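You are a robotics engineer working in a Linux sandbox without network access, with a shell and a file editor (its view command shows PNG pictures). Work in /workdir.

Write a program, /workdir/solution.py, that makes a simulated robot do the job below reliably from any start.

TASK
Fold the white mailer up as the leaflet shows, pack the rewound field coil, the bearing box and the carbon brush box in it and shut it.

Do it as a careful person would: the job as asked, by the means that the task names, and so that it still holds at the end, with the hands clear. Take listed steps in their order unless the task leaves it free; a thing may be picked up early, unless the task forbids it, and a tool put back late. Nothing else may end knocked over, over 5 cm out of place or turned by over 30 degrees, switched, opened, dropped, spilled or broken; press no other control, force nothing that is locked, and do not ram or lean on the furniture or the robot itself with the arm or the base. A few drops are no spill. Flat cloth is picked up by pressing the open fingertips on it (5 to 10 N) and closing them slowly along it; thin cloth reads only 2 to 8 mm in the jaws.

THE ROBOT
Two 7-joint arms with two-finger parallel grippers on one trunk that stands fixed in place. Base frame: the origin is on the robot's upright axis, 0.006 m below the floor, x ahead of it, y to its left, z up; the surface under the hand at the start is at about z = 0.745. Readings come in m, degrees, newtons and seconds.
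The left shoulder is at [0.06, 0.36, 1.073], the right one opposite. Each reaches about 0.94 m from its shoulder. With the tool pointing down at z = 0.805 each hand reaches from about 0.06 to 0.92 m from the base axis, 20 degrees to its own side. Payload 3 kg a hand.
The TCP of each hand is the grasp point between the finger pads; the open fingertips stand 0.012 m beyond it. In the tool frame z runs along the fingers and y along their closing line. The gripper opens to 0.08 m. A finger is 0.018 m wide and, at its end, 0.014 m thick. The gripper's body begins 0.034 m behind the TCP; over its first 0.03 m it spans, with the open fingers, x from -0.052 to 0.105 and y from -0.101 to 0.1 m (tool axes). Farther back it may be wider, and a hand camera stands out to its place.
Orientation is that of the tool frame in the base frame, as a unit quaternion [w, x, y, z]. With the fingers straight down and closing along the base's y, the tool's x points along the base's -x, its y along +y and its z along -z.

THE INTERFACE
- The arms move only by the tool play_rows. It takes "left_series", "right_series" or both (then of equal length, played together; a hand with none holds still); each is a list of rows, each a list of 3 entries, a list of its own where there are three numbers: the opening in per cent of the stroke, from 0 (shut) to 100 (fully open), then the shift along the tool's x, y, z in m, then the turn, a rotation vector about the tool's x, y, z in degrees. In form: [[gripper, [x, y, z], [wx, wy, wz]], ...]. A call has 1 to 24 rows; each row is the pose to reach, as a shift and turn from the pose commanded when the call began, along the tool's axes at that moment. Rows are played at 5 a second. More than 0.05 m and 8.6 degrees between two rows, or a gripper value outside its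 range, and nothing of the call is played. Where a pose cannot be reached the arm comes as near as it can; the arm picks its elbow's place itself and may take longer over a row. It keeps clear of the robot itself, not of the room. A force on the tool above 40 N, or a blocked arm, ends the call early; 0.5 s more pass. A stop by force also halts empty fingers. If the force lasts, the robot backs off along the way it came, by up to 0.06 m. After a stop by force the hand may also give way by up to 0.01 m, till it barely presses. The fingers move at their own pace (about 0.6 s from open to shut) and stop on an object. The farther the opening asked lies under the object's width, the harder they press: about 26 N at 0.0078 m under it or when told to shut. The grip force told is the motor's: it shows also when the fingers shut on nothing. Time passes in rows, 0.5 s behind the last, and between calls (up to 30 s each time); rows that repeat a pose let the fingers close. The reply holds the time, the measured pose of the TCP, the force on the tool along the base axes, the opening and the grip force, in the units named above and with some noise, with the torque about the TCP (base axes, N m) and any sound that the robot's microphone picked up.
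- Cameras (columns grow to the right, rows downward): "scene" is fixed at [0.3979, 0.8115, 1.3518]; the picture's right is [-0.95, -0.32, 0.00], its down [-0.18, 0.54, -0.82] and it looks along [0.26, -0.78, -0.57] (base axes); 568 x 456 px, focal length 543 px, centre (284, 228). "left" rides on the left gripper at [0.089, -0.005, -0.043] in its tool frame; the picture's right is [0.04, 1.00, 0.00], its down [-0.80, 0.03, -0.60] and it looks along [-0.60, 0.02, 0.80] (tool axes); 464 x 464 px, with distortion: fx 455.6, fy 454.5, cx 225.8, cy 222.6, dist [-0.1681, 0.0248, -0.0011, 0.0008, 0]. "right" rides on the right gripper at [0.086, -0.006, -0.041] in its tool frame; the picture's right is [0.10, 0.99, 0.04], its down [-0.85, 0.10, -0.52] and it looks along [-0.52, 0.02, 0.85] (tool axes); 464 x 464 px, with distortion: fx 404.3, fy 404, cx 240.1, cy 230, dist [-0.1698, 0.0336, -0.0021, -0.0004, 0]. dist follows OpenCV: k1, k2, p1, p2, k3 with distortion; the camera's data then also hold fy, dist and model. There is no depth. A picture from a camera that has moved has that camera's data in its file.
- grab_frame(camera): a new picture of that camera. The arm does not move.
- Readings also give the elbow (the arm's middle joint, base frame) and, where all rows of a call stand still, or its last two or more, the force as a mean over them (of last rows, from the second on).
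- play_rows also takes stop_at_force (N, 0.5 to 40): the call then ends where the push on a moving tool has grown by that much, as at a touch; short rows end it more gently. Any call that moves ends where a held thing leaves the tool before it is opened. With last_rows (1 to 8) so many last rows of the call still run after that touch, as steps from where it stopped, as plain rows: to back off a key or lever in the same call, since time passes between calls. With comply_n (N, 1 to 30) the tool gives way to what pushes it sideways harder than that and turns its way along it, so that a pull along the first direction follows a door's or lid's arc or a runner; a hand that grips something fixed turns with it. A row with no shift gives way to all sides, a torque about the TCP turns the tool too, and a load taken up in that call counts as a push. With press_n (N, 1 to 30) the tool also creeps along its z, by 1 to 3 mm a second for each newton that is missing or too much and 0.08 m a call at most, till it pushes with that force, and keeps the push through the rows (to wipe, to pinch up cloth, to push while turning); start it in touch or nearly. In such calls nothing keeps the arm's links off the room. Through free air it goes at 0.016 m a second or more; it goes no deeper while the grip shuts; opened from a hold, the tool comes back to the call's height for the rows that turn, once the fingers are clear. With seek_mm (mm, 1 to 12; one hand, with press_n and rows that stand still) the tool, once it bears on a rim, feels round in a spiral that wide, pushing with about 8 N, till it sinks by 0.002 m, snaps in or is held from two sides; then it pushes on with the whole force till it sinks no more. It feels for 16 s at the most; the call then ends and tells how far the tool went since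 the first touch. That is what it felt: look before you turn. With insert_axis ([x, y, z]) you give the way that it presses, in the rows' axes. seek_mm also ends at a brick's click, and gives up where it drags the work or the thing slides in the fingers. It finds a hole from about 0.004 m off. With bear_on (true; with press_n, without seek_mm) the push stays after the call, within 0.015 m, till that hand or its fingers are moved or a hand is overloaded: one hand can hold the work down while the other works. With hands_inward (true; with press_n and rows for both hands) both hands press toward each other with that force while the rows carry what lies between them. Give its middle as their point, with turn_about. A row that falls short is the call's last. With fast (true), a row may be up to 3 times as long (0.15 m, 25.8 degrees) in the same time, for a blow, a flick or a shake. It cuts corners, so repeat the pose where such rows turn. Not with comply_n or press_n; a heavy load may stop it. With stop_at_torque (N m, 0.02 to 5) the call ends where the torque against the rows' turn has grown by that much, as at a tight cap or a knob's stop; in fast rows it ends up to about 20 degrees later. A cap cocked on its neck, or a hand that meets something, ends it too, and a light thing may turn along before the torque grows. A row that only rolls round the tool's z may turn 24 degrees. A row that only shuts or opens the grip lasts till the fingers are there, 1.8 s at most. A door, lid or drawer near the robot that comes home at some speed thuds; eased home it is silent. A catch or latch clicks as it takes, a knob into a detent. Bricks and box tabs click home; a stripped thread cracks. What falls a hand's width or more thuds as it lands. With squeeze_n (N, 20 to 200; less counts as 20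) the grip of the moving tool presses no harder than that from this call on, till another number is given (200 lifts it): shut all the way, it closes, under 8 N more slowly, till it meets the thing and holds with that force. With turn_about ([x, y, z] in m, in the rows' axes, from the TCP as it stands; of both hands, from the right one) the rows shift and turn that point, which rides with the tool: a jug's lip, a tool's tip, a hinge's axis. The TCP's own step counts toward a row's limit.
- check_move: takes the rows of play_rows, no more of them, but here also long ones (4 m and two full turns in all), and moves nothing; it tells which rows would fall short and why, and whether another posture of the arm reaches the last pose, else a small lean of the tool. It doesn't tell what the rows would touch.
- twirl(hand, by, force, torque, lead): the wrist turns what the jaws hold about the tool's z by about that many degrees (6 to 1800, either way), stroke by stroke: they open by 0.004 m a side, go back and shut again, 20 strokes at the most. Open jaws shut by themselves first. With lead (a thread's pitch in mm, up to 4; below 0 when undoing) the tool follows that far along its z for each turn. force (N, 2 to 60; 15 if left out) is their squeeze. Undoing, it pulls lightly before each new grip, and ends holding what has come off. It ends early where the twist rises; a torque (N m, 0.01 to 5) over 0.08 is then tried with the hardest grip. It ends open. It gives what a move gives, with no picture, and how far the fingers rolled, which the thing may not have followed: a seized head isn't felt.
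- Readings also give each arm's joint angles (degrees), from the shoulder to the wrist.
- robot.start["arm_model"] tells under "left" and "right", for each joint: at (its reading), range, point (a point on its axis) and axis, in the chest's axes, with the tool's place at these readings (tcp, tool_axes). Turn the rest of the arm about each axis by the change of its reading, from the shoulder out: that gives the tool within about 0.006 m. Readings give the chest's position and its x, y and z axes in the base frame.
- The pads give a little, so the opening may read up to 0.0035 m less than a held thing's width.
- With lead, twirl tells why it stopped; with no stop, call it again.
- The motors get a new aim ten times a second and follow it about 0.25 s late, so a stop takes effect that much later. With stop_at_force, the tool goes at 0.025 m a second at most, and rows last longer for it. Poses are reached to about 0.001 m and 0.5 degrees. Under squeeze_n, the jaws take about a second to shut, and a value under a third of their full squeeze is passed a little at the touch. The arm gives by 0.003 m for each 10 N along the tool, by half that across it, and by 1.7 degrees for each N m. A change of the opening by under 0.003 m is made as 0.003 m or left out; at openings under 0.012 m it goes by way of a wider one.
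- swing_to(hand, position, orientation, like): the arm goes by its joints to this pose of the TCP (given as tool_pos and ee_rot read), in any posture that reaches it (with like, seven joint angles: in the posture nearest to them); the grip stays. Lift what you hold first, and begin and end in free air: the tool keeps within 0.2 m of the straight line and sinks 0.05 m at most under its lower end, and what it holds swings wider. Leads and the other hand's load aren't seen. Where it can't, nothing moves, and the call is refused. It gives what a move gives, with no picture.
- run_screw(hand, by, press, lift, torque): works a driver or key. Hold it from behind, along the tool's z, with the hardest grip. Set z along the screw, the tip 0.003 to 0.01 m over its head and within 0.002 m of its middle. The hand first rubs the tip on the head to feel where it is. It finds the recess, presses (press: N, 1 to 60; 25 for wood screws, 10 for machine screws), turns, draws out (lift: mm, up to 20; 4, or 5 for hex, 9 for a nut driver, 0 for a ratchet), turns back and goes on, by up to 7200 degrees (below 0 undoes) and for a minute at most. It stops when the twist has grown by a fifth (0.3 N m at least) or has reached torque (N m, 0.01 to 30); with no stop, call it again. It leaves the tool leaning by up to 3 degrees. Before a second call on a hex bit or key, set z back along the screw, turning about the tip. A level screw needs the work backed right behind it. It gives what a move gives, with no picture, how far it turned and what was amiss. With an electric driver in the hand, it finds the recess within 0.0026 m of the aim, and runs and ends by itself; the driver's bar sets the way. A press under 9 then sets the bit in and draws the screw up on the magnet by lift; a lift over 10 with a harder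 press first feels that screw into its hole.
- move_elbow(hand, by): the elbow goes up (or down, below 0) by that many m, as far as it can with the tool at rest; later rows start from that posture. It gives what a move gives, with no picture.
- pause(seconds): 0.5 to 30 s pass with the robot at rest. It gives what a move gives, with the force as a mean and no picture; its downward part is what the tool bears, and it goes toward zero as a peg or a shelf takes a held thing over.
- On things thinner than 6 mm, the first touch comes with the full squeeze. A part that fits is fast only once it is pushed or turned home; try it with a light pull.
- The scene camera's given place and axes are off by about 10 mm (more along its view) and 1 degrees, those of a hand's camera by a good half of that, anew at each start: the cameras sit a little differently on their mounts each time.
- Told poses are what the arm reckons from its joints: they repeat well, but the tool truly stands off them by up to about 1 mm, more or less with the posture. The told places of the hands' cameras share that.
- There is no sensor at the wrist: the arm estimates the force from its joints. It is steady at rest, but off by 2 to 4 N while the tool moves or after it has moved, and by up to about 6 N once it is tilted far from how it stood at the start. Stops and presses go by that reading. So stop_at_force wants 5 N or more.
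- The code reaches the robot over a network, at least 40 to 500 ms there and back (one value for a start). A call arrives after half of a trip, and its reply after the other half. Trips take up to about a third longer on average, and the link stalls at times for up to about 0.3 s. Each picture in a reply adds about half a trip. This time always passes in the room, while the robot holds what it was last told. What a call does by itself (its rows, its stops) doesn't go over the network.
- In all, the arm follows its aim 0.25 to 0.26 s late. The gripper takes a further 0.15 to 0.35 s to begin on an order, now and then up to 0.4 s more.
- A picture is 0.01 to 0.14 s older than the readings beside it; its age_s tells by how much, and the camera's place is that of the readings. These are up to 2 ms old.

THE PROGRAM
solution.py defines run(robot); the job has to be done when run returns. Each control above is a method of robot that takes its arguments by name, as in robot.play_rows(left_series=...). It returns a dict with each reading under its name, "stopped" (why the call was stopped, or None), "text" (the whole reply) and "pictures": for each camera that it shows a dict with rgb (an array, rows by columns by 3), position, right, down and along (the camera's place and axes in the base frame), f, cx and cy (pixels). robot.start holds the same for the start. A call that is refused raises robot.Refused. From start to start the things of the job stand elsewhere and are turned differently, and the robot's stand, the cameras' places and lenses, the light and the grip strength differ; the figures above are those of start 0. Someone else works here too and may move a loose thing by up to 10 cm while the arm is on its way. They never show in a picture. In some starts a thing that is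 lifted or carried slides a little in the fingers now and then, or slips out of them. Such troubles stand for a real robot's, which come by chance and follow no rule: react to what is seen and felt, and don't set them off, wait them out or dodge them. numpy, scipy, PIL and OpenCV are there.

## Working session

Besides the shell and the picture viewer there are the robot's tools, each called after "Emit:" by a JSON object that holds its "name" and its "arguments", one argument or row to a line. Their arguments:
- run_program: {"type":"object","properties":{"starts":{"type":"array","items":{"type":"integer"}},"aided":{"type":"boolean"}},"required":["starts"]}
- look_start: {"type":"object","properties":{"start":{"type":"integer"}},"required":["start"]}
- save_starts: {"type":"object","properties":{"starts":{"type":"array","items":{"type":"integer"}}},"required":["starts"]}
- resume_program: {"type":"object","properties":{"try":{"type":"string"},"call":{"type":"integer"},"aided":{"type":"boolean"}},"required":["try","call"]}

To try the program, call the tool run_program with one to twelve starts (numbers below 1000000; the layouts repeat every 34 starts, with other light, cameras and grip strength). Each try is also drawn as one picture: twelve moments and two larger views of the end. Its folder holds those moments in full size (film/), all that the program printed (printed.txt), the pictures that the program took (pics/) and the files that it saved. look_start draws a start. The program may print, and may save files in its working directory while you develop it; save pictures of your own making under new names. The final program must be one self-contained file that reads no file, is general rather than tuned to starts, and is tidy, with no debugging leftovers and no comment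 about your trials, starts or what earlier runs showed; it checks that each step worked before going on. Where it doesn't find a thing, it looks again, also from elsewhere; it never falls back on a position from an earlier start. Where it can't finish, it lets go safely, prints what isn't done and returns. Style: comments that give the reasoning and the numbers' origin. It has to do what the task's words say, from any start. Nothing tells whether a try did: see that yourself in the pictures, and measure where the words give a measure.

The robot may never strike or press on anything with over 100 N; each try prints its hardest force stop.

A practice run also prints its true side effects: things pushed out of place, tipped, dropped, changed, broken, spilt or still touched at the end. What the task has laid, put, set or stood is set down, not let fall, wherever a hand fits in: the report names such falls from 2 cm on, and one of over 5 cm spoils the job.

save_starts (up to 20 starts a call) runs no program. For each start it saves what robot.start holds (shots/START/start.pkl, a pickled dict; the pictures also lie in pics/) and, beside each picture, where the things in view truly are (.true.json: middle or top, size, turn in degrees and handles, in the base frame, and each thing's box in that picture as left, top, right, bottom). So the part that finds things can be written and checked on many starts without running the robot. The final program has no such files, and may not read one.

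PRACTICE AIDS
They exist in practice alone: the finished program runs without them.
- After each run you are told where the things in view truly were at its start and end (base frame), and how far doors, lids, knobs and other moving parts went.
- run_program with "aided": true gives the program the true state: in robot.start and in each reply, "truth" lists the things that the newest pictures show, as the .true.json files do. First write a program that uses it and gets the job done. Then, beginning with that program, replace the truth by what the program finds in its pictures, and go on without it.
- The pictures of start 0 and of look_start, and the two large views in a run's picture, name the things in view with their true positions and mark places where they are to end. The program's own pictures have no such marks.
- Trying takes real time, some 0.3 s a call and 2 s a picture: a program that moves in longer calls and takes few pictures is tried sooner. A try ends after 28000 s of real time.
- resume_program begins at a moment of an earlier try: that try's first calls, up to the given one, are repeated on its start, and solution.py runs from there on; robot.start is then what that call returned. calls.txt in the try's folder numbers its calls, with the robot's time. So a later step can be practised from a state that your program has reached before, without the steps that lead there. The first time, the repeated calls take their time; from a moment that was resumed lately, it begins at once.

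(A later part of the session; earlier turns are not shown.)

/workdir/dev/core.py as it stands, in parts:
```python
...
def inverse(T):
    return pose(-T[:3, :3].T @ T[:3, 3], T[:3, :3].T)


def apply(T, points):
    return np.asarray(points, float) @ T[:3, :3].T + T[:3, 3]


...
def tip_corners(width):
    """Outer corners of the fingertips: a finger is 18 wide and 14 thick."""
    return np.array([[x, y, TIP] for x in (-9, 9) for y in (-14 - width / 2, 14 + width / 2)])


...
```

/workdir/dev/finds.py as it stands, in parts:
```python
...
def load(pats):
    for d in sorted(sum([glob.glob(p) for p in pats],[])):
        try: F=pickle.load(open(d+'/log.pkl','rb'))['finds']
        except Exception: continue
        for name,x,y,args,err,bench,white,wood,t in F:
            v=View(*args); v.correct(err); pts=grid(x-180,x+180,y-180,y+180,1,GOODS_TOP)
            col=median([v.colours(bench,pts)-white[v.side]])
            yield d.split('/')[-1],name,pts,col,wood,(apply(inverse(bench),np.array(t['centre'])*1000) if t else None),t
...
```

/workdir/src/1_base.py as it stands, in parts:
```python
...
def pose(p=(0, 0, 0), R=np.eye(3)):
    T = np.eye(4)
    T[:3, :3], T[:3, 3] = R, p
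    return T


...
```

Emit:
{"name": "run_program", "arguments": {
  "starts": [44,45,46,47,48,49],
  "aided": true
}}

```text
start 44: the program ran to its end; ended at 533 s after 227 calls; force stops 2, the hardest at 40 N; side effects: none; picture: runs/094_start44/film.png
truly, at the start (base frame, m): white mailer middle [0.647, 0.041, 0.749], turned 54.0 degrees; rewound field coil middle [0.789, -0.207, 0.757], turned -157.0 degrees; white mailer inside top [0.644, 0.043, 0.751], turned 54.0 degrees; bearing box middle [0.786, 0.26, 0.756], turned -150.0 degrees; carbon brush box middle [0.69, -0.367, 0.757], turned -164.0 degrees; white mailer right lid wing middle [0.564, 0.24, 0.749], turned to -0.0 degrees (shut 90.0, open 0.0); white mailer lid middle [0.499, 0.15, 0.749], turned to -0.0 degrees (shut 90.0, open 0.0); white mailer right back ear middle [0.646, 0.193, 0.749], turned to -0.0 degrees (shut 90.0, open 0.0); white mailer tuck flap middle [0.428, 0.202, 0.749], turned to 0.0 degrees (shut 90.0, open 0.0); white mailer back wall middle [0.572, 0.096, 0.749], turned to -0.0 degrees (shut 90.0, open 0.0); white mailer left inner wall middle [0.529, -0.12, 0.749], turned to -0.0 degrees (shut 90.0, open 0.0); white mailer right outer wall middle [0.724, 0.145, 0.749], turned to -0.0 degrees (shut 90.0, open 0.0); white mailer left lid wing middle [0.432, 0.062, 0.749], turned to -0.0 degrees (shut 90.0, open 0.0); white mailer left front ear middle [0.648, -0.112, 0.749], turned to -0.0 degrees (shut 90.0, open 0.0); white mailer left wall top middle [0.549, -0.092, 0.749], turned to -0.0 degrees (shut 90.0, open 0.0); white mailer right wall top middle [0.745, 0.173, 0.749], turned to -0.0 degrees (shut 90.0, open 0.0)
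truly, at the end (base frame, m): white mailer middle [0.606, -0.07, 0.749], turned -103.0 degrees; rewound field coil middle [0.8, -0.328, 0.757], turned -180.0 degrees; white mailer inside top [0.61, -0.071, 0.751], turned -103.0 degrees; bearing box middle [0.779, 0.352, 0.756], turned -180.0 degrees; carbon brush box middle [0.688, -0.41, 0.757], turned 180.0 degrees; white mailer right inner wall middle [0.561, -0.264, 0.75], turned to -0.0 degrees (shut 90.0, open 0.0); white mailer right front ear middle [0.508, -0.172, 0.778], turned to 12.1 degrees (shut 90.0, open 0.0); white mailer right wall top middle [0.569, -0.231, 0.749], turned to 0.6 degrees (shut 90.0, open 0.0); white mailer right outer wall middle [0.577, -0.197, 0.749], turned to -0.0 degrees (shut 90.0, open 0.0)
truly, parts that move: white mailer right lid wing turns from 90 (shut) to 0 (open) degrees: -0 at the start, -0 to -0 on the way, 0 at the end; white mailer lid turns from 90 (shut) to 0 (open) degrees: -0 at the start, -0.1 to -0 on the way, 0 at the end; white mailer right back ear turns from 90 (shut) to 0 (open) degrees: -0 at the start, -0 to 0.1 on the way, 0.1 at the end; white mailer tuck flap turns from 90 (shut) to 0 (open) degrees: 0 at the start, 0 to 0 on the way, 0 at the end; white mailer back wall turns from 90 (shut) to 0 (open) degrees: -0 at the start, -0 to -0 on the way, -0 at the end; white mailer left inner wall turns from 90 (shut) to 0 (open) degrees: -0 at the start, -0.1 to -0 on the way, -0.1 at the end; white mailer right outer wall turns from 90 (shut) to 0 (open) degrees: -0 at the start, -4.1 to -0 on the way, -0 at the end; white mailer left lid wing turns from 90 (shut) to 0 (open) degrees: -0 at the start, -0 to 1.1 on the way, 1 at the end
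While laying the blank square: stopped in row 14 (left hand): the force on the tool passed its limit at 40 N (the readings are from after the stop); the commanded pose is now the measured one
While folding the back wall up: the left hand does not hold the front wall
While folding the back wall up: the left hand does not hold the front wall
While folding the back wall up: the left hand does not hold the front wall
While folding the back wall up: the left hand does not hold the front wall
While folding the back wall up: the left hand does not hold the front wall
While folding the back wall up: the left hand does not hold the front wall
Not done: folding the back wall up, folding the right ears in, folding the left ears in, creasing the right wall, locking the right wall, locking the left wall, packing the rewound field coil, packing the bearing box, packing the carbon brush box, shutting the lid

start 45: the program ran to its end; ended at 842 s after 347 calls; force stops 1, the hardest at 42 N; side effects: none; picture: runs/094_start45/film.png
truly, at the start (base frame, m): white mailer middle [0.613, -0.105, 0.751], turned -169.0 degrees; rewound field coil middle [0.479, -0.269, 0.758], turned -55.0 degrees; white mailer inside top [0.613, -0.109, 0.752], turned -169.0 degrees; bearing box middle [0.787, 0.255, 0.758], turned 60.0 degrees; carbon brush box middle [0.547, -0.383, 0.758], turned 7.0 degrees; white mailer right lid wing middle [0.539, -0.308, 0.751], turned to 0.0 degrees (shut 90.0, open 0.0); white mailer tuck flap middle [0.664, -0.373, 0.751], turned to 0.0 degrees (shut 90.0, open 0.0); white mailer right back ear middle [0.51, -0.218, 0.751], turned to -0.0 degrees (shut 90.0, open 0.0); white mailer lid middle [0.647, -0.287, 0.751],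 turned to 0.0 degrees (shut 90.0, open 0.0); white mailer left front ear middle [0.716, 0.008, 0.751], turned to -0.0 degrees (shut 90.0, open 0.0); white mailer back wall middle [0.63, -0.197, 0.751], turned to -0.1 degrees (shut 90.0, open 0.0); white mailer front wall middle [0.595, -0.014, 0.751], turned to -0.0 degrees (shut 90.0, open 0.0); white mailer left lid wing middle [0.756, -0.267, 0.751], turned to -0.0 degrees (shut 90.0, open 0.0); white mailer left outer wall middle [0.74, -0.081, 0.751], turned to -0.0 degrees (shut 90.0, open 0.0); scrap tray middle [0.674, -0.658, 0.761], turned -103.0 degrees; white mailer left wall top middle [0.775, -0.074, 0.751], turned to -0.0 degrees (shut 90.0, open 0.0)
truly, at the end (base frame, m): white mailer right wall top middle [0.544, -0.092, 0.814], turned to 89.4 degrees (shut 90.0, open 0.0); white mailer left wall top middle [0.533, 0.098, 0.814], turned to 83.0 degrees (shut 90.0, open 0.0); white mailer right lid wing middle [0.544, -0.083, 0.789], turned to 91.9 degrees (shut 90.0, open 0.0); white mailer left lid wing middle [0.534, 0.09, 0.789], turned to 91.2 degrees (shut 90.0, open 0.0); white mailer right outer wall middle [0.544, -0.095, 0.782], turned to 89.6 degrees (shut 90.0, open 0.0); white mailer left outer wall middle [0.533, 0.102, 0.782], turned to 89.6 degrees (shut 90.0, open 0.0); white mailer left inner wall middle [0.534, 0.094, 0.784], turned to 96.3 degrees (shut 90.0, open 0.0); white mailer right inner wall middle [0.544, -0.088, 0.783], turned to 90.0 degrees (shut 90.0, open 0.0); white mailer lid middle [0.539, 0.003, 0.812], turned to 90.4 degrees (shut 90.0, open 0.0); white mailer tuck flap middle [0.48, 0.0, 0.782], turned to 89.3 degrees (shut 90.0, open 0.0); white mailer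 front wall middle [0.477, 0.0, 0.782], turned to 89.2 degrees (shut 90.0, open 0.0); white mailer back wall middle [0.599, 0.007, 0.782], turned to 91.2 degrees (shut 90.0, open 0.0)
truly, parts that move: white mailer right lid wing turns from 90 (shut) to 0 (open) degrees: 0 at the start, 0 to 172 on the way, 91.9 at the end; white mailer tuck flap turns from 90 (shut) to 0 (open) degrees: 0 at the start, -0.8 to 111.9 on the way, 89.3 at the end; white mailer right back ear turns from 90 (shut) to 0 (open) degrees: -0 at the start, -0.1 to 135.9 on the way, 89.6 at the end; white mailer lid turns from 90 (shut) to 0 (open) degrees: 0 at the start, -0.5 to 90.4 on the way, 90.4 at the end; white mailer left front ear turns from 90 (shut) to 0 (open) degrees: -0 at the start, -0.2 to 161 on the way, 89.5 at the end; white mailer back wall turns from 90 (shut) to 0 (open) degrees: -0.1 at the start, -0.1 to 91.2 on the way, 91.2 at the end; white mailer front wall turns from 90 (shut) to 0 (open) degrees: -0 at the start, -0 to 133.8 on the way, 89.2 at the end; white mailer left lid wing turns from 90 (shut) to 0 (open) degrees: -0 at the start, -0 to 172 on the way, 91.2 at the end
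While locking the left wall: stopped in row 3 (left hand): the force on the tool passed its limit at 42 N (the readings are from after the stop); the commanded pose is now the measured one
The mailer is folded, packed and shut.

start 46: the program ran to its end; ended at 884 s after 359 calls; force stops 0; side effects: none; picture: runs/094_start46/film.png
truly, at the start (base frame, m): white mailer middle [0.532, 0.004, 0.742], turned -114.0 degrees; rewound field coil middle [0.575, -0.302, 0.748], turned 172.0 degrees; white mailer inside top [0.536, 0.003, 0.743], turned -114.0 degrees; bearing box middle [0.649, -0.183, 0.751], turned 135.0 degrees; carbon brush box middle [0.589, 0.324, 0.749], turned 16.0 degrees; white mailer right back ear middle [0.566, -0.145, 0.742], turned to 0.0 degrees (shut 90.0, open 0.0); white mailer right wall top middle [0.465, -0.146, 0.742], turned to 0.0 degrees (shut 90.0, open 0.0); white mailer right inner wall middle [0.451, -0.178, 0.742], turned to 0.0 degrees (shut 90.0, open 0.0); white mailer right outer wall middle [0.479, -0.115, 0.742], turned to 0.0 degrees (shut 90.0, open 0.0); white mailer right lid wing middle [0.656, -0.172, 0.742], turned to -0.0 degrees (shut 90.0, open 0.0); white mailer left inner wall middle [0.613, 0.186, 0.742], turned to 0.0 degrees (shut 90.0, open 0.0); white mailer left wall top middle [0.599, 0.155, 0.742], turned to 0.0 degrees (shut 90.0, open 0.0); white mailer right front ear middle [0.398, -0.07, 0.742], turned to -0.0 degrees (shut 90.0, open 0.0); white mailer back wall middle [0.617, -0.034, 0.742], turned to -0.0 degrees (shut 90.0, open 0.0); white mailer left outer wall middle [0.585, 0.123, 0.742], turned to 0.0 degrees (shut 90.0, open 0.0); white mailer left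 front ear middle [0.498, 0.153, 0.742], turned to -0.0 degrees (shut 90.0, open 0.0)
truly, at the end (base frame, m): white mailer right wall top middle [0.507, -0.094, 0.804], turned to 94.9 degrees (shut 90.0, open 0.0); white mailer left wall top middle [0.494, 0.096, 0.805], turned to 89.6 degrees (shut 90.0, open 0.0); white mailer right lid wing middle [0.506, -0.083, 0.779], turned to 95.5 degrees (shut 90.0, open 0.0); white mailer left lid wing middle [0.494, 0.086, 0.779], turned to 94.2 degrees (shut 90.0, open 0.0); white mailer right outer wall middle [0.507, -0.097, 0.773], turned to 89.6 degrees (shut 90.0, open 0.0); white mailer left outer wall middle [0.493, 0.099, 0.773], turned to 89.6 degrees (shut 90.0, open 0.0); white mailer right inner wall middle [0.507, -0.091, 0.773], turned to 85.5 degrees (shut 90.0, open 0.0); white mailer left inner wall middle [0.494, 0.092, 0.774], turned to 89.7 degrees (shut 90.0, open 0.0); white mailer lid middle [0.501, 0.001, 0.802], turned to 90.8 degrees (shut 90.0, open 0.0); white mailer front wall middle [0.438, -0.003, 0.773], turned to 89.2 degrees (shut 90.0, open 0.0); white mailer tuck flap middle [0.441, -0.003, 0.772], turned to 88.8 degrees (shut 90.0, open 0.0); white mailer back wall middle [0.561, 0.005, 0.773], turned to 91.2 degrees (shut 90.0, open 0.0)
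truly, parts that move: white mailer right back ear turns from 90 (shut) to 0 (open) degrees: 0 at the start, -0.3 to 135.4 on the way, 89.6 at the end; white mailer right wall top turns from 90 (shut) to 0 (open) degrees: 0 at the start, -0.1 to 99.4 on the way, 94.9 at the end; white mailer right inner wall turns from 90 (shut) to 0 (open) degrees: 0 at the start, 0 to 108 on the way, 85.5 at the end; white mailer right outer wall turns from 90 (shut) to 0 (open) degrees: 0 at the start, 0 to 93 on the way, 89.6 at the end; white mailer right lid wing turns from 90 (shut) to 0 (open) degrees: -0 at the start, -0 to 172 on the way, 95.5 at the end; white mailer left inner wall turns from 90 (shut) to 0 (open) degrees: 0 at the start, 0 to 108.2 on the way, 89.7 at the end; white mailer left wall top turns from 90 (shut) to 0 (open) degrees: 0 at the start, -0.1 to 99.4 on the way, 89.6 at the end; white mailer right front ear turns from 90 (shut) to 0 (open) degrees: -0 at the start, -0.1 to 133.4 on the way, 89.5 at the end
While packing the rewound field coil: the right hand does not hold the rewound field coil
The mailer is folded, packed and shut.

start 47: the program ran to its end; ended at 841 s after 389 calls; force stops 1, the hardest at 53 N; side effects: none; picture: runs/094_start47/film.png
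truly, at the start (base frame, m): white mailer middle [0.528, 0.072, 0.743], turned -109.0 degrees; rewound field coil middle [0.743, -0.128, 0.751], turned 141.0 degrees; white mailer inside top [0.532, 0.071, 0.745], turned -109.0 degrees; bearing box middle [0.663, 0.416, 0.751], turned -28.0 degrees; carbon brush box middle [0.598, -0.215, 0.751], turned -19.0 degrees; white mailer right inner wall middle [0.464, -0.116, 0.743], turned to 0.0 degrees (shut 90.0, open 0.0); white mailer right wall top middle [0.475, -0.084, 0.743], turned to 0.0 degrees (shut 90.0, open 0.0); white mailer right back ear middle [0.576, -0.073, 0.743], turned to 0.0 degrees (shut 90.0, open 0.0); white mailer right outer wall middle [0.487, -0.051, 0.743], turned to 0.0 degrees (shut 90.0, open 0.0); white mailer right lid wing middle [0.668, -0.092, 0.743], turned to 0.0 degrees (shut 90.0, open 0.0); white mailer left front ear middle [0.481, 0.218, 0.743], turned to -0.0 degrees (shut 90.0, open 0.0); white mailer right front ear middle [0.402, -0.014, 0.743], turned to -0.0 degrees (shut 90.0, open 0.0); white mailer left inner wall middle [0.592, 0.261, 0.743], turned to 0.0 degrees (shut 90.0, open 0.0); white mailer left wall top middle [0.581, 0.229, 0.743], turned to 0.0 degrees (shut 90.0, open 0.0); white mailer back wall middle [0.617, 0.043, 0.743], turned to -0.0 degrees (shut 90.0, open 0.0); white mailer left outer wall middle [0.57, 0.196, 0.743], turned to 0.0 degrees (shut 90.0, open 0.0)
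truly, at the end (base frame, m): white mailer left wall top middle [0.548, 0.094, 0.807], turned to 85.6 degrees (shut 90.0, open 0.0); white mailer right wall top middle [0.55, -0.096, 0.806], turned to 89.7 degrees (shut 90.0, open 0.0); white mailer left lid wing middle [0.548, 0.085, 0.781], turned to 92.7 degrees (shut 90.0, open 0.0); white mailer left outer wall middle [0.548, 0.097, 0.775], turned to 89.6 degrees (shut 90.0, open 0.0); white mailer right lid wing middle [0.55, -0.086, 0.781], turned to 95.6 degrees (shut 90.0, open 0.0); white mailer left inner wall middle [0.548, 0.09, 0.776], turned to 93.8 degrees (shut 90.0, open 0.0); white mailer right outer wall middle [0.55, -0.1, 0.775], turned to 89.6 degrees (shut 90.0, open 0.0); white mailer right inner wall middle [0.55, -0.092, 0.775], turned to 89.6 degrees (shut 90.0, open 0.0); white mailer lid middle [0.549, -0.001, 0.804], turned to 91.0 degrees (shut 90.0, open 0.0); white mailer front wall middle [0.487, -0.002, 0.775], turned to 89.2 degrees (shut 90.0, open 0.0); white mailer tuck flap middle [0.49, -0.002, 0.774], turned to 88.6 degrees (shut 90.0, open 0.0); white mailer back wall middle [0.61, 0.0, 0.775], turned to 91.2 degrees (shut 90.0, open 0.0)
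truly, parts that move: white mailer right inner wall turns from 90 (shut) to 0 (open) degrees: 0 at the start, 0 to 108.1 on the way, 89.6 at the end; white mailer right wall top turns from 90 (shut) to 0 (open) degrees: 0 at the start, -0.1 to 99.3 on the way, 89.7 at the end; white mailer right back ear turns from 90 (shut) to 0 (open) degrees: 0 at the start, -0.1 to 133.3 on the way, 89.6 at the end; white mailer right outer wall turns from 90 (shut) to 0 (open) degrees: 0 at the start, -0.2 to 91.4 on the way, 89.6 at the end; white mailer right lid wing turns from 90 (shut) to 0 (open) degrees: 0 at the start, 0 to 172 on the way, 95.6 at the end; white mailer left front ear turns from 90 (shut) to 0 (open) degrees: -0 at the start, -0.3 to 161 on the way, 89.5 at the end; white mailer right front ear turns from 90 (shut) to 0 (open) degrees: -0 at the start, -0 to 132.4 on the way, 89.5 at the end; white mailer left inner wall turns from 90 (shut) to 0 (open) degrees: 0 at the start, 0 to 104 on the way, 93.8 at the end
While making room where the rewound field coil lies: the right hand does not hold the rewound field coil
While locking the left wall: stopped in row 3 (left hand): the force on the tool passed its limit at 53 N (the readings are from after the stop); the commanded pose is now the measured one
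While packing the rewound field coil: the right hand does not hold the rewound field coil
While packing the rewound field coil: the right hand does not hold the rewound field coil
While packing the bearing box: the left hand does not hold the bearing box
The mailer is folded, packed and shut.

start 48: the program ran to its end; ended at 752 s after 354 calls; force stops 0; side effects: none; picture: runs/094_start48/film.png
truly, at the start (base frame, m): white mailer middle [0.563, 0.042, 0.748], turned -65.0 degrees; rewound field coil middle [0.783, -0.068, 0.756], turned 136.0 degrees; white mailer inside top [0.567, 0.044, 0.749], turned -65.0 degrees; bearing box middle [0.547, 0.369, 0.754], turned 136.0 degrees; carbon brush box middle [0.647, -0.248, 0.755], turned 66.0 degrees; white mailer right front ear middle [0.532, -0.108, 0.748], turned to -0.0 degrees (shut 90.0, open 0.0); white mailer right inner wall middle [0.648, -0.138, 0.748], turned to 0.0 degrees (shut 90.0, open 0.0); white mailer right wall top middle [0.633, -0.107, 0.748], turned to 0.0 degrees (shut 90.0, open 0.0); white mailer right outer wall middle [0.618, -0.076, 0.748], turned to 0.0 degrees (shut 90.0, open 0.0); white mailer left inner wall middle [0.479, 0.222, 0.748], turned to 0.0 degrees (shut 90.0, open 0.0); white mailer left wall top middle [0.493, 0.191, 0.748], turned to 0.0 degrees (shut 90.0, open 0.0); white mailer left outer wall middle [0.508, 0.16, 0.748], turned to 0.0 degrees (shut 90.0, open 0.0); white mailer front wall middle [0.479, 0.003, 0.748], turned to 0.0 degrees (shut 90.0, open 0.0); white mailer left front ear middle [0.428, 0.114, 0.748], turned to -0.0 degrees (shut 90.0, open 0.0); white mailer right back ear middle [0.698, -0.03, 0.748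], turned to 0.0 degrees (shut 90.0, open 0.0); white mailer left back ear middle [0.594, 0.192, 0.748], turned to 0.0 degrees (shut 90.0, open 0.0)
truly, at the end (base frame, m): white mailer right wall top middle [0.545, -0.09, 0.811], turned to 90.3 degrees (shut 90.0, open 0.0); white mailer left wall top middle [0.536, 0.1, 0.811], turned to 90.2 degrees (shut 90.0, open 0.0); white mailer left lid wing middle [0.536, 0.091, 0.785], turned to 92.5 degrees (shut 90.0, open 0.0); white mailer right lid wing middle [0.544, -0.08, 0.785], turned to 94.3 degrees (shut 90.0, open 0.0); white mailer right outer wall middle [0.545, -0.093, 0.78], turned to 89.6 degrees (shut 90.0, open 0.0); white mailer left outer wall middle [0.535, 0.104, 0.78], turned to 89.6 degrees (shut 90.0, open 0.0); white mailer right inner wall middle [0.544, -0.086, 0.78], turned to 89.1 degrees (shut 90.0, open 0.0); white mailer left inner wall middle [0.536, 0.096, 0.78], turned to 89.2 degrees (shut 90.0, open 0.0); white mailer lid middle [0.54, 0.005, 0.809], turned to 91.0 degrees (shut 90.0, open 0.0); white mailer front wall middle [0.478, 0.002, 0.779], turned to 89.2 degrees (shut 90.0, open 0.0); white mailer tuck flap middle [0.481, 0.002, 0.778], turned to 88.6 degrees (shut 90.0, open 0.0); white mailer back wall middle [0.601, 0.008, 0.78], turned to 91.2 degrees (shut 90.0, open 0.0)
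truly, parts that move: white mailer right front ear turns from 90 (shut) to 0 (open) degrees: -0 at the start, -0 to 134.4 on the way, 89.5 at the end; white mailer right inner wall turns from 90 (shut) to 0 (open) degrees: 0 at the start, 0 to 106.6 on the way, 89.1 at the end; white mailer right wall top turns from 90 (shut) to 0 (open) degrees: 0 at the start, -0.1 to 99.3 on the way, 90.3 at the end; white mailer right outer wall turns from 90 (shut) to 0 (open) degrees: 0 at the start, -0.4 to 92.3 on the way, 89.6 at the end; white mailer left inner wall turns from 90 (shut) to 0 (open) degrees: 0 at the start, 0 to 100.9 on the way, 89.2 at the end; white mailer left wall top turns from 90 (shut) to 0 (open) degrees: 0 at the start, -0.1 to 99.4 on the way, 90.2 at the end; white mailer left outer wall turns from 90 (shut) to 0 (open) degrees: 0 at the start, -1.1 to 90.4 on the way, 89.6 at the end; white mailer front wall turns from 90 (shut) to 0 (open) degrees: 0 at the start, 0 to 133.5 on the way, 89.2 at the end
While making room where the rewound field coil lies: a finger came down on something at the rewound field coil
The mailer is folded, packed and shut.

start 49: the program ran to its end; ended at 721 s after 343 calls; force stops 0; side effects: none; picture: runs/094_start49/film.png
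truly, at the start (base frame, m): white mailer middle [0.457, -0.124, 0.745], turned -112.0 degrees; rewound field coil middle [0.429, -0.381, 0.754], turned -90.0 degrees; white mailer inside top [0.46, -0.125, 0.746], turned -112.0 degrees; bearing box middle [0.613, 0.41, 0.751], turned -20.0 degrees; carbon brush box middle [0.596, -0.305, 0.755], turned -178.0 degrees; white mailer right lid wing middle [0.588, -0.295, 0.745], turned to -0.0 degrees (shut 90.0, open 0.0); white mailer right back ear middle [0.497, -0.271, 0.745], turned to 0.0 degrees (shut 90.0, open 0.0); white mailer right inner wall middle [0.383, -0.309, 0.745], turned to -0.0 degrees (shut 90.0, open 0.0); white mailer right wall top middle [0.396, -0.277, 0.745], turned to -0.0 degrees (shut 90.0, open 0.0); white mailer left inner wall middle [0.53, 0.061, 0.745], turned to -0.0 degrees (shut 90.0, open 0.0); white mailer right outer wall middle [0.408, -0.244, 0.745], turned to 0.0 degrees (shut 90.0, open 0.0); white mailer lid middle [0.628, -0.192, 0.745], turned to -0.0 degrees (shut 90.0, open 0.0); white mailer left wall top middle [0.517, 0.03, 0.745], turned to -0.0 degrees (shut 90.0, open 0.0); white mailer back wall middle [0.543, -0.158, 0.745], turned to 0.0 degrees (shut 90.0, open 0.0); white mailer left outer wall middle [0.505, -0.003, 0.745], turned to -0.0 degrees (shut 90.0, open 0.0); white mailer tuck flap middle [0.709, -0.224, 0.745], turned to -0.0 degrees (shut 90.0, open 0.0)
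truly, at the end (base frame, m): white mailer left wall top middle [0.476, 0.096, 0.808], turned to 90.3 degrees (shut 90.0, open 0.0); white mailer right wall top middle [0.487, -0.094, 0.808], turned to 88.6 degrees (shut 90.0, open 0.0); white mailer left lid wing middle [0.477, 0.087, 0.782], turned to 93.0 degrees (shut 90.0, open 0.0); white mailer right lid wing middle [0.487, -0.084, 0.782], turned to 94.2 degrees (shut 90.0, open 0.0); white mailer left outer wall middle [0.476, 0.099, 0.777], turned to 89.6 degrees (shut 90.0, open 0.0); white mailer right outer wall middle [0.487, -0.097, 0.777], turned to 89.6 degrees (shut 90.0, open 0.0); white mailer left inner wall middle [0.477, 0.092, 0.777], turned to 89.0 degrees (shut 90.0, open 0.0); white mailer right inner wall middle [0.487, -0.09, 0.777], turned to 90.8 degrees (shut 90.0, open 0.0); white mailer lid middle [0.482, 0.001, 0.805], turned to 91.0 degrees (shut 90.0, open 0.0); white mailer front wall middle [0.42, -0.002, 0.776], turned to 89.2 degrees (shut 90.0, open 0.0); white mailer tuck flap middle [0.423, -0.002, 0.775], turned to 88.6 degrees (shut 90.0, open 0.0); white mailer back wall middle [0.542, 0.004, 0.776], turned to 91.2 degrees (shut 90.0, open 0.0)
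truly, parts that move: white mailer right lid wing turns from 90 (shut) to 0 (open) degrees: -0 at the start, -0.4 to 172 on the way, 94.2 at the end; white mailer right back ear turns from 90 (shut) to 0 (open) degrees: 0 at the start, -0.3 to 128 on the way, 89.6 at the end; white mailer right inner wall turns from 90 (shut) to 0 (open) degrees: -0 at the start, -0.1 to 109.7 on the way, 90.8 at the end; white mailer right wall top turns from 90 (shut) to 0 (open) degrees: -0 at the start, -0.2 to 99.3 on the way, 88.6 at the end; white mailer left inner wall turns from 90 (shut) to 0 (open) degrees: -0 at the start, -0 to 107.4 on the way, 89 at the end; white mailer right outer wall turns from 90 (shut) to 0 (open) degrees: 0 at the start, -0.1 to 91.8 on the way, 89.6 at the end; white mailer lid turns from 90 (shut) to 0 (open) degrees: -0 at the start, -0.9 to 91 on the way, 91 at the end; white mailer left wall top turns from 90 (shut) to 0 (open) degrees: -0 at the start, -0.1 to 99.3 on the way, 90.3 at the end
The mailer is folded, packed and shut.
```

```bash
cd /workdir && cat > su <<'E'
#!/bin/bash
# short summary of the last N runs
for d in $(ls -d /workdir/runs/*/ | sort -V | tail -${1:-1}); do echo $(basename $d) $(grep -h "square_wing" $d/out.txt | grep -o "box.*\|rw=.*" | tr '\n' ' '); grep "^##\|^   !" $d/out.txt | grep -v "   !.*held thing\|click" | sed 's/; the commanded pose.*//; s/(the readings.*//' | cut -c1-170; done
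E
chmod +x su; ./su 6
```

```text
094_start44
   ! 11 {'stopped': 'stopped in row 22 (right hand): the force on the tool passed its limit at 40 N 
   ! 98 {'stopped': 'stopped in row 14 (left hand): the force on the tool passed its limit at 40 N 
## While laying the blank square: stopped in row 14 (left hand): the force on the tool passed its limit at 40 N 
## While folding the back wall up: the left hand does not hold the front wall
## While folding the back wall up: the left hand does not hold the front wall
## While folding the back wall up: the left hand does not hold the front wall
## While folding the back wall up: the left hand does not hold the front wall
## While folding the back wall up: the left hand does not hold the front wall
## While folding the back wall up: the left hand does not hold the front wall
## Not done: folding the back wall up, folding the right ears in, folding the left ears in, creasing the right wall, locking the right wall, locking the left wall, packin
094_start45 rw=92 L=3
   ! 246 {'stopped': 'stopped in row 3 (left hand): the force on the tool passed its limit at 42 N 
## While locking the left wall: stopped in row 3 (left hand): the force on the tool passed its limit at 42 N 
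## The mailer is folded, packed and shut.
094_start46 rw=96 T=108
## While packing the rewound field coil: the right hand does not hold the rewound field coil
## The mailer is folded, packed and shut.
094_start47 rw=96
## While making room where the rewound field coil lies: the right hand does not hold the rewound field coil
   ! 246 {'stopped': 'stopped in row 3 (left hand): the force on the tool passed its limit at 53 N 
## While locking the left wall: stopped in row 3 (left hand): the force on the tool passed its limit at 53 N 
## While packing the rewound field coil: the right hand does not hold the rewound field coil
## While packing the rewound field coil: the right hand does not hold the rewound field coil
## While packing the bearing box: the left hand does not hold the bearing box
## The mailer is folded, packed and shut.
094_start48 box 0,0,0/0,0,-1 rw=94 T=113
## While making room where the rewound field coil lies: a finger came down on something at the rewound field coil
## The mailer is folded, packed and shut.
094_start49 rw=97
## The mailer is folded, packed and shut.
```

```bash
cd /workdir; ./rg 094_start44 88 150 | grep -v "let_go" | cut -c1-190
```

```text
88 slide_blank:83 L[25,421,7 F1,0,-1 g0.0/16N] R[218,764,7 F1,-2,1 g0.0/18N] box 2,0,0/0,0,0 
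89 slide_blank:87 L[26,421,-3 F0,-1,0 g0.0/17N] 
90 slide_blank:87 L[25,421,-6 F1,-1,0 g0.0/17N] 
91 slide_blank:91 L[26,421,1 F1,0,-2 g0.0/16N] 
92 slide_blank:87 R[218,765,0 F0,-2,1 g0.0/18N] 
93 slide_blank:87 R[218,765,0 F-1,-1,5 g0.0/18N] 
94 slide_blank:87 R[218,764,0 F0,-2,1 g0.0/18N] 
95 slide_blank:91 R[218,764,1 F0,-2,1 g0.0/18N] 
96 slide_blank:92 L[37,433,1 F1,-1,1 g0.0/17N] R[205,752,1 F2,-1,0 g0.0/18N] box 0,1,0/0,0,0 
   ! 98 {'stopped': 'stopped in row 14 (left hand): the force on the tool passed its limit at 40 N (the readings are from after the stop); the commanded pose is now the measured one'}
98 slide_blank:97 L[-105,612,1 F-4,1,0 g8.8] R[232,462,2 F5,-4,2 g0.0/18N] box -54,54,0/0,0,-88 
## While laying the blank square: stopped in row 14 (left hand): the force on the tool passed its limit at 40 N (the readings are from after the stop); the commanded pose is now the measured
105 views_from:49 L[-249,381,489 F1,0,0 g80.0] R[249,378,488 F1,-2,1 g80.0] 
108 slide_blank:83 L[-100,451,7 F2,1,0 g0.0/18N] R[259,621,7 F0,0,-1 g0.0/18N] box 0,2,0/0,0,0 
109 slide_blank:87 L[-99,452,-3 F1,0,0 g0.0/18N] 
110 slide_blank:87 L[-99,451,-5 F0,-2,-1 g0.0/18N] 
111 slide_blank:91 L[-99,452,1 F0,-1,-1 g0.0/18N] 
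112 slide_blank:87 R[259,621,0 F1,-2,1 g0.0/17N] 
113 slide_blank:87 R[259,621,0 F1,-4,6 g0.0/18N] 
114 slide_blank:87 R[259,621,0 F1,-2,1 g0.0/18N] 
115 slide_blank:91 R[261,620,2 F1,0,2 g0.0/18N] 
116 slide_blank:92 L[-88,464,1 F1,-1,0 g0.0/18N] R[248,609,1 F0,-1,1 g0.0/17N] 
117 slide_blank:97 L[-116,478,1 F2,0,0 g0.0/18N] R[232,599,2 F-1,0,0 g0.0/18N] box -19,2,0/0,0,-3 
118 slide_blank:98 L[-122,472,50 F0,-1,0 g0.0/18N] R[239,604,50 F1,0,-1 g0.0/18N] 
119 views_from:49 L[-251,379,488 F0,-1,1 g80.0] R[250,378,488 F0,-1,1 g79.9] 
122 views_from:49 L[-118,-111,319 F0,0,0 g80.0] R[118,-112,318 F0,-2,1 g79.9] box 0,1,0/0,0,0 
125 views_from:49 L[-241,-71,338 F1,-1,0 g80.0] R[240,-71,338 F0,-2,1 g79.9] 
128 views_from:49 L[-171,60,318 F2,0,-1 g80.0] R[170,60,318 F0,-2,1 g79.9] box 0,2,0/0,0,0 
== 130 calibrate at 61,538,-4d err -0.1,0.2,-0.4/0.2
131 views_from:49 L[-169,-30,298 F0,-1,0 g80.0] R[169,-31,298 F0,-2,0 g79.9] box 0,0,0/0,0,0 
== 133 watch q0.92 0s moved 0,0,-0d err -0.1,0.5,-0.4/0.2 rfe=0(14)
134 fold_front:28 L[-56,-146,103 F0,-2,0 g0.0/18N] R[45,25,100 F1,-2,0 g79.9] 
135 press_down:83 R[45,26,15 F1,-1,0 g79.9] 
136 press_down:84 R[45,25,9 F4,-7,22 g79.6] 
137 fold_front:30 L[-56,-147,13 F0,-2,0 g0.0/18N] box 0,1,0/0,0,0 
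138 fold_front:31 L[-56,-134,-17 F0,-2,1 g0.0/18N] 
139 fold_front:33 L[-56,-127,-4 F0,-3,-4 g0.0/18N] box 0,2,0/0,0,0 F=13
140 fold_front:34 L[-48,-40,38 F-1,-13,5 g0.0/18N] R[44,30,12 F2,0,24 g79.6] box -2,13,2/0,-1,-4 F=114 ro=-4 rt=4
141 fold_front:35 L[-50,-119,93 F0,-1,1 g0.0/18N] R[44,30,9 F2,4,16 g79.6] box -2,13,0/0,0,-4 F=59 ro=0
142 fold_front:36 R[45,26,71 F0,-1,-1 g79.9] box -2,12,0/0,0,-4 
143 views_from:49 L[-169,-30,298 F1,0,0 g80.0] R[169,-30,298 F-1,-1,0 g79.9] box -2,11,0/0,0,-4 
== 145 watch q0.73 1s moved -2,12,-4d err 0.0,-0.4,-0.4/0.2 F=59 rfe=0(12)
147 fold_back:51 R[205,157,151 F1,-4,3 g79.9] box 0,0,0/0,0,0 
148 pinch_front_wall:1 L[-54,-63,66 F0,0,2 g70.0] 
149 pinch_front_wall:2 L[-55,-62,41 F0,-1,1 g70.0] 
150 pinch_front_wall:3 L[-54,-60,47 F0,0,4 g6.2/23N] box 0,18,0/0,0,0 F=71
## While folding the back wall up: the left hand does not hold the front wall
```

View /workdir/runs/094_start44/film.png

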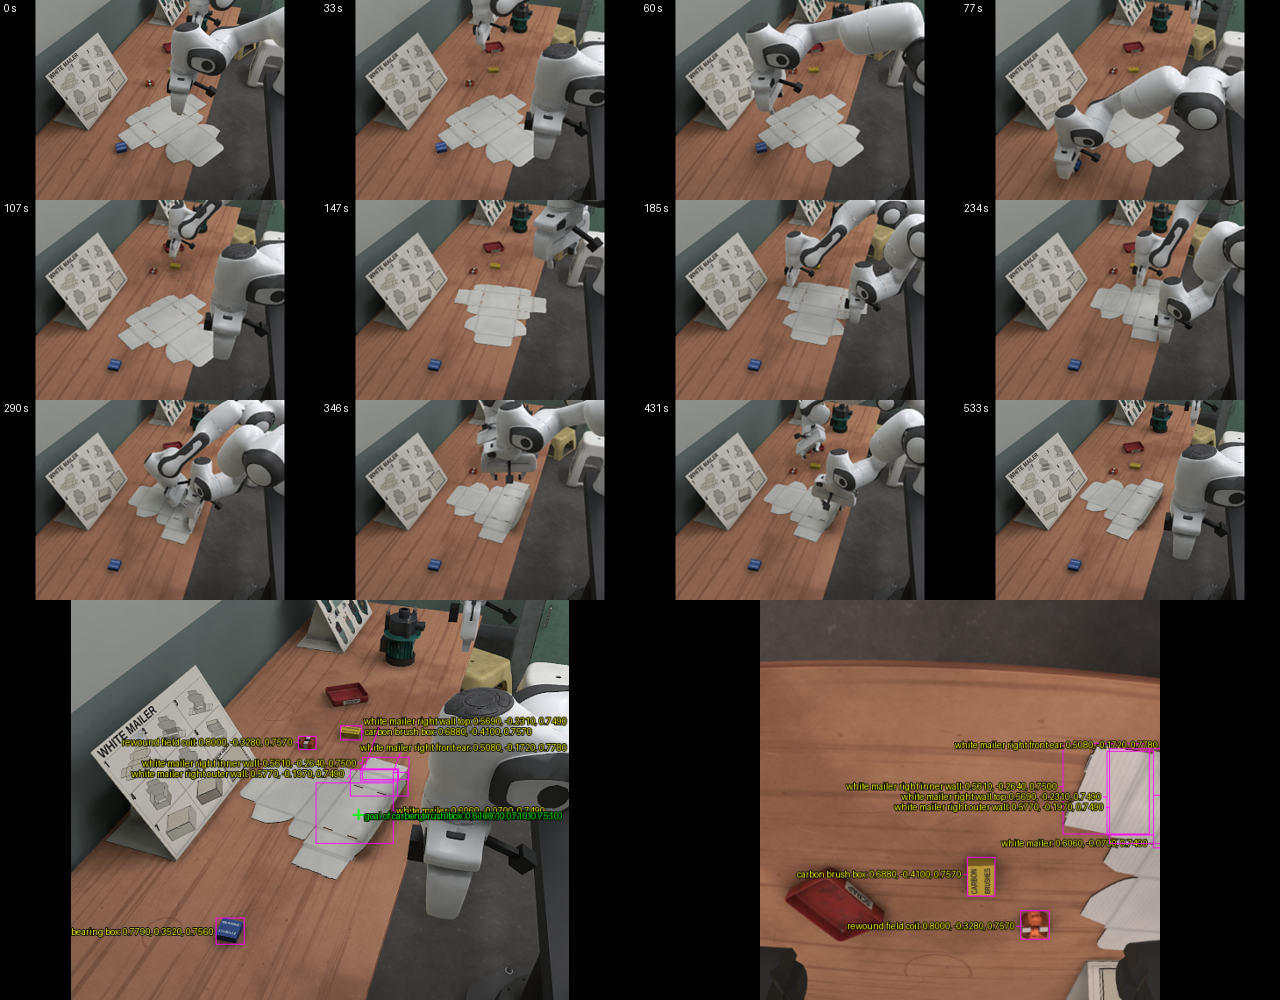

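```bash
cd /workdir && ./rg 094_start44 8 14;  ./rg 094_start44 70 105 | grep -v "slide_blank:\(91\)" | cut -c1-190; grep -n "" runs/094_start44/calls.txt | sed -n 96,104p; python3 - <<'E'
import pickle,sys; sys.path.insert(0,'/workdir/dev')
from core import *
L=pickle.load(open('/workdir/runs/094_start44/log.pkl','rb'))['log']
for r in L:
    if 72<r['n']<104:
        print(r['n'],[round(apply(inverse(r['frame'])@r['meas'][s],tip_corners(r['w'][s]))[:,2].min(),2) for s in SIDES], r['ang'].get(('front ear',1)), end=' | ')
E
```

```text
== 9 calibrate at -40,646,143d err 1.5,-0.4,2.5/0.5
10 feel_bench:58 L[-420,400,318 F-1,0,1 g80.0] R[226,498,32 F1,-2,2 g0.0/18N] box 1,-1,2/0,0,0 
   ! 11 {'stopped': 'stopped in row 22 (right hand): the force on the tool passed its limit at 40 N (the readings are from after the stop); the commanded pose is now the measured one'}
11 feel_bench:59 R[226,498,3 F-1,-1,0 g7.4] 
12 feel_bench:59 R[226,498,3 F1,-4,7 g0.1] 
13 feel_bench:59 R[226,498,3 F0,-2,0 g0.0] 
14 feel_bench:60 R[226,497,62 F1,-1,0 g0.0] 
== 14 calibrate at -40,646,143d err 1.2,-0.6,-0.4/0.2
70 views_from:49 L[-250,378,488 F0,-2,-1 g79.9] R[250,378,488 F1,-2,1 g79.9] box -147,-54,0/0,0,-49 
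73 slide_blank:83 L[8,768,9 F-1,0,-2 g0.0/18N] R[212,430,7 F1,-1,1 g0.0/18N] box 2,0,0/0,0,0 
74 slide_blank:87 L[8,768,3 F0,0,1 g0.0/18N] 
75 slide_blank:87 L[8,768,3 F-1,-2,4 g0.0/18N] 
76 slide_blank:87 L[8,768,3 F0,0,1 g0.0/18N] 
78 slide_blank:87 R[212,430,0 F-1,0,1 g0.0/17N] 
79 slide_blank:87 R[212,430,0 F0,-2,7 g0.0/17N] 
80 slide_blank:87 R[212,430,0 F-1,0,1 g0.0/18N] 
82 slide_blank:92 L[20,756,4 F1,-2,0 g0.0/18N] R[199,441,1 F1,-2,0 g0.0/18N] box 1,0,0/0,0,0 
83 slide_blank:97 L[49,760,6 F-1,-2,-2 g0.0/18N] R[194,427,2 F0,-1,-1 g0.0/18N] box -5,-11,0/0,0,-5 
84 slide_blank:98 L[44,765,53 F2,-1,-1 g0.0/19N] R[199,420,50 F-1,-1,0 g0.0/18N] 
85 views_from:49 L[-249,378,487 F1,-1,0 g79.3] R[251,379,488 F1,-1,0 g79.9] box -4,-11,0/0,0,-6 
88 slide_blank:83 L[25,421,7 F1,0,-1 g0.0/16N] R[218,764,7 F1,-2,1 g0.0/18N] box 2,0,0/0,0,0 
89 slide_blank:87 L[26,421,-3 F0,-1,0 g0.0/17N] 
90 slide_blank:87 L[25,421,-6 F1,-1,0 g0.0/17N] 
92 slide_blank:87 R[218,765,0 F0,-2,1 g0.0/18N] 
93 slide_blank:87 R[218,765,0 F-1,-1,5 g0.0/18N] 
94 slide_blank:87 R[218,764,0 F0,-2,1 g0.0/18N] 
96 slide_blank:92 L[37,433,1 F1,-1,1 g0.0/17N] R[205,752,1 F2,-1,0 g0.0/18N] box 0,1,0/0,0,0 
   ! 98 {'stopped': 'stopped in row 14 (left hand): the force on the tool passed its limit at 40 N (the readings are from after the stop); the commanded pose is now the measured one'}
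98 slide_blank:97 L[-105,612,1 F-4,1,0 g8.8] R[232,462,2 F5,-4,2 g0.0/18N] box -54,54,0/0,0,-88 
## While laying the blank square: stopped in row 14 (left hand): the force on the tool passed its limit at 40 N (the readings are from after the stop); the commanded pose is now the measured
99 let_go:60 R[236,461,1 F9,-6,2 g32.4] box -54,66,0/0,0,-89 
100 let_go:63 R[230,462,87 F0,-1,0 g35.0] box -55,56,0/0,0,-88 rfe=14
101 let_go:65 L[-103,612,1 F2,-1,0 g0.0] R[419,400,315 F-1,0,1 g35.0] 
102 let_go:60 L[-104,612,1 F1,-1,0 g35.0] box -56,40,0/0,0,-89 
103 let_go:63 L[-104,611,86 F0,0,-1 g35.0] 
104 let_go:65 L[-420,402,315 F0,0,1 g35.0] 
105 views_from:49 L[-249,381,489 F1,0,0 g80.0] R[249,378,488 F1,-2,1 g80.0] 
96:96 197.7 s play_rows
97:97 203.4 s play_rows
98:98 206.9 s play_rows
99:99 208.7 s play_rows
100:100 211.2 s play_rows
101:101 214.4 s play_rows
102:102 216.2 s play_rows
103:103 218.8 s play_rows
104:104 222.9 s play_rows
73 [np.float64(6.63), np.float64(6.85)] 0.0 | 74 [np.float64(0.82), np.float64(6.95)] 0.0 | 75 [np.float64(0.82), np.float64(7.05)] 0.0 | 76 [np.float64(0.82), np.float64(6.95)] 0.0 | 77 [np.float64(1.92), np.float64(6.95)] 0.0 | 78 [np.float64(1.92), np.float64(0.15)] 0.0 | 79 [np.float64(2.02), np.float64(0.14)] 0.0 | 80 [np.float64(1.92), np.float64(0.15)] 0.0 | 81 [np.float64(1.83), np.float64(1.15)] 0.0 | 82 [np.float64(1.59), np.float64(0.97)] 0.0 | 83 [np.float64(2.38), np.float64(1.65)] 0.0 | 84 [np.float64(49.88), np.float64(49.93)] 0.0 | 85 [np.float64(482.55), np.float64(483.18)] 0.0 | 88 [np.float64(6.8), np.float64(6.84)] 0.0 | 89 [np.float64(-3.37), np.float64(6.94)] 0.0 | 90 [np.float64(-5.87), np.float64(6.94)] 0.0 | 91 [np.float64(0.6), np.float64(6.84)] 0.0 | 92 [np.float64(0.53), np.float64(0.24)] 0.0 | 93 [np.float64(0.63),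 np.float64(0.25)] 0.0 | 94 [np.float64(0.53), np.float64(0.27)] 0.0 | 95 [np.float64(0.53), np.float64(1.1)] 0.0 | 96 [np.float64(0.63), np.float64(1.08)] -0.0 | 98 [np.float64(1.23), np.float64(1.62)] -0.0 | 99 [np.float64(1.01), np.float64(0.96)] -0.0 | 100 [np.float64(0.93), np.float64(86.79)] 14.1 | 101 [np.float64(1.03), np.float64(315.16)] 14.1 | 102 [np.float64(0.86), np.float64(314.99)] 14.1 | 103 [np.float64(85.96), np.float64(314.99)] 14.1 | 
```

```bash
cd /workdir && ./rg 094_start45 222 258 | grep -v "let_go\|views" | cut -c1-150; echo; ./rg 094_start47 232 258 | grep -v "let_go\|views" | cut -c1-150
```

```text
222 lock_second_side:54 L[-65,1,42 F-4,1,1 g49.6] box 6,4,3/2,1,-2 lfe=153 lbe=136
223 lock_second_side:55 L[-66,3,43 F-4,3,0 g72.2] box 4,2,4/3,1,-1 lfe=161 B=86 lbe=160
224 lock_second_side:56 L[-64,1,42 F-3,2,1 g49.1] box 4,3,4/3,1,-1 lfe=151 lbe=141
225 lock_second_side:57 L[-156,1,42 F1,-1,2 g49.1] box 2,1,1/1,0,0 lfe=90 lbe=87
226 get_under_side:24 L[-261,0,36 F2,-1,1 g0.0/28N] 
227 get_under_side:25 R[64,-62,77 F0,2,2 g2.9/36N] box 2,1,45/0,10,0 
228 get_under_side:26 L[-206,0,31 F2,1,2 g0.0/28N] box 2,1,45/1,10,0 
229 get_under_side:28 R[57,-62,44 F1,1,3 g2.9/36N] box 1,1,2/1,1,0 lo=13 lt=7 li=6
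230 raise_side:43 L[-105,0,94 F-2,0,0 g0.0/28N] box 2,1,0/0,0,0 lo=90 lbe=90
231 roll_over:60 L[-125,1,92 F-1,-1,3 g45.8] lt=12
232 roll_over:61 L[-83,3,25 F2,0,1 g46.2] box 1,1,0/0,0,0 lt=99 li=47
233 lock_second_side:62 R[58,-61,43 F0,2,1 g50.4] box -3,1,0/0,0,0 li=43
234 lock_second_side:63 R[123,-64,155 F2,2,1 g50.4] box -4,1,0/0,0,0 
   ! 235 {'stopped': 'stopped in row 6 (left hand): the held thing left the tool; the commanded pose is now the measured one'}
236 press_tabs_home:70 L[-93,3,24 F0,-1,0 g25.6/7N] box 1,2,0/0,0,0 lt=76 li=93
237 press_tabs_home:70 L[-98,3,26 F-1,-1,-3 g16.8/4N] box 0,1,0/0,1,0 lt=69 li=110
   ! 238 {'stopped': 'stopped in row 3 (left hand): the held thing left the tool; the commanded pose is now the measured one'}
239 press_tabs_home:72 L[-95,2,27 F0,-1,0 g15.5] box 1,1,0/0,0,0 lt=79 li=101
240 press_tabs_home:73 L[-95,2,26 F0,-1,1 g15.5] 
241 press_tabs_home:74 L[-95,2,26 F0,-1,2 g9.5/24N] 
242 bear_down:91 L[-95,2,26 F-2,-3,8 g9.5/23N] 
243 bear_down:91 L[-95,2,26 F-4,-5,15 g9.5/23N] 
   ! 244 {'heard': 'click, click'}
244 bear_down:91 L[-94,2,27 F-5,-8,22 g9.5/23N] 
245 bear_down:91 L[-94,2,26 F-7,-9,29 g9.5/23N] 
   ! 246 {'stopped': 'stopped in row 3 (left hand): the force on the tool passed its limit at 42 N (the readings are from after the stop); the command
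246 bear_down:91 L[-94,3,23 F-7,-8,27 g9.5/14N] box 2,1,0/0,0,0 B=89 lt=83 li=98
## While locking the left wall: stopped in row 3 (left hand): the force on the tool passed its limit at 42 N (the readings are from after the stop); t
   ~ 253 left 27,-44,-33,152,-24,69,11 > -7,-37,-3,153,-2,64,-8 -0.4,-0.1,0.0
== 256 watch q0.64 5s moved 0,1,0d err 2.1,0.1,-0.4/0.1 F=94(89) lfe=90 lbe=90 lo=92 lt=90(83) li=90(96)
257 look_at:94 L[-419,400,318 F0,2,-1 g80.0] R[424,461,274 F1,2,0 g80.0] box 2,0,0/0,0,0 
== 258 look field 424,462,90 err -2,0,0d

232 roll_over:60 L[-126,0,92 F-1,-1,1 g46.0] box 0,0,0/-1,0,0 lt=14
233 roll_over:61 L[-83,2,24 F2,-2,0 g46.0] box -1,0,0/0,0,0 li=46 lt=99
234 lock_second_side:62 R[59,-63,43 F-2,-3,1 g49.5] box -4,0,0/0,0,0 li=43
235 lock_second_side:63 R[124,-64,156 F-1,-2,1 g49.5] box -4,-1,0/0,0,0 
236 press_tabs_home:70 L[-93,2,24 F0,0,0 g28.1/6N] box -1,-1,0/0,0,0 li=86 lt=80
237 press_tabs_home:70 L[-99,2,26 F0,-1,0 g16.4/3N] box 0,-1,0/0,0,0 li=104 lt=76
   ! 238 {'stopped': 'stopped in row 3 (left hand): the held thing left the tool; the commanded pose is now the measured one'}
239 press_tabs_home:72 L[-95,2,26 F0,0,0 g15.2] li=99 lt=80
240 press_tabs_home:73 L[-95,2,25 F0,0,0 g15.2] 
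   ! 241 {'heard': 'click, click'}
241 press_tabs_home:74 L[-95,2,25 F0,0,0 g9.4/27N] 
242 bear_down:91 L[-95,2,25 F-1,-2,4 g9.4/26N] 
243 bear_down:91 L[-95,2,25 F-2,-4,11 g9.4/26N] 
244 bear_down:91 L[-95,2,25 F-4,-6,18 g9.4/26N] box 1,-1,0/0,0,0 
245 bear_down:91 L[-94,2,25 F-5,-8,25 g9.4/26N] 
   ! 246 {'stopped': 'stopped in row 3 (left hand): the force on the tool passed its limit at 53 N (the readings are from after the stop); the command
246 bear_down:91 L[-95,3,22 F-3,-7,28 g9.4/16N] li=95 lt=86
## While locking the left wall: stopped in row 3 (left hand): the force on the tool passed its limit at 53 N (the readings are from after the stop); t
   ~ 253 left 32,-47,-37,151,-28,71,15 > -6,-37,-3,153,-2,64,-8 -0.2,0.0,0.0
== 256 watch q0.60 5s moved 1,-2,-0d err 0.1,1.3,-0.5/-0.1 lfe=90 lbe=90 lo=91 lt=90(86) li=90
257 look_at:94 L[-420,400,318 F0,0,0 g79.6] R[329,692,269 F-2,0,0 g79.6] box 0,1,0/0,0,0 
== 258 look field 330,741,90 err -1,-2,0d
```

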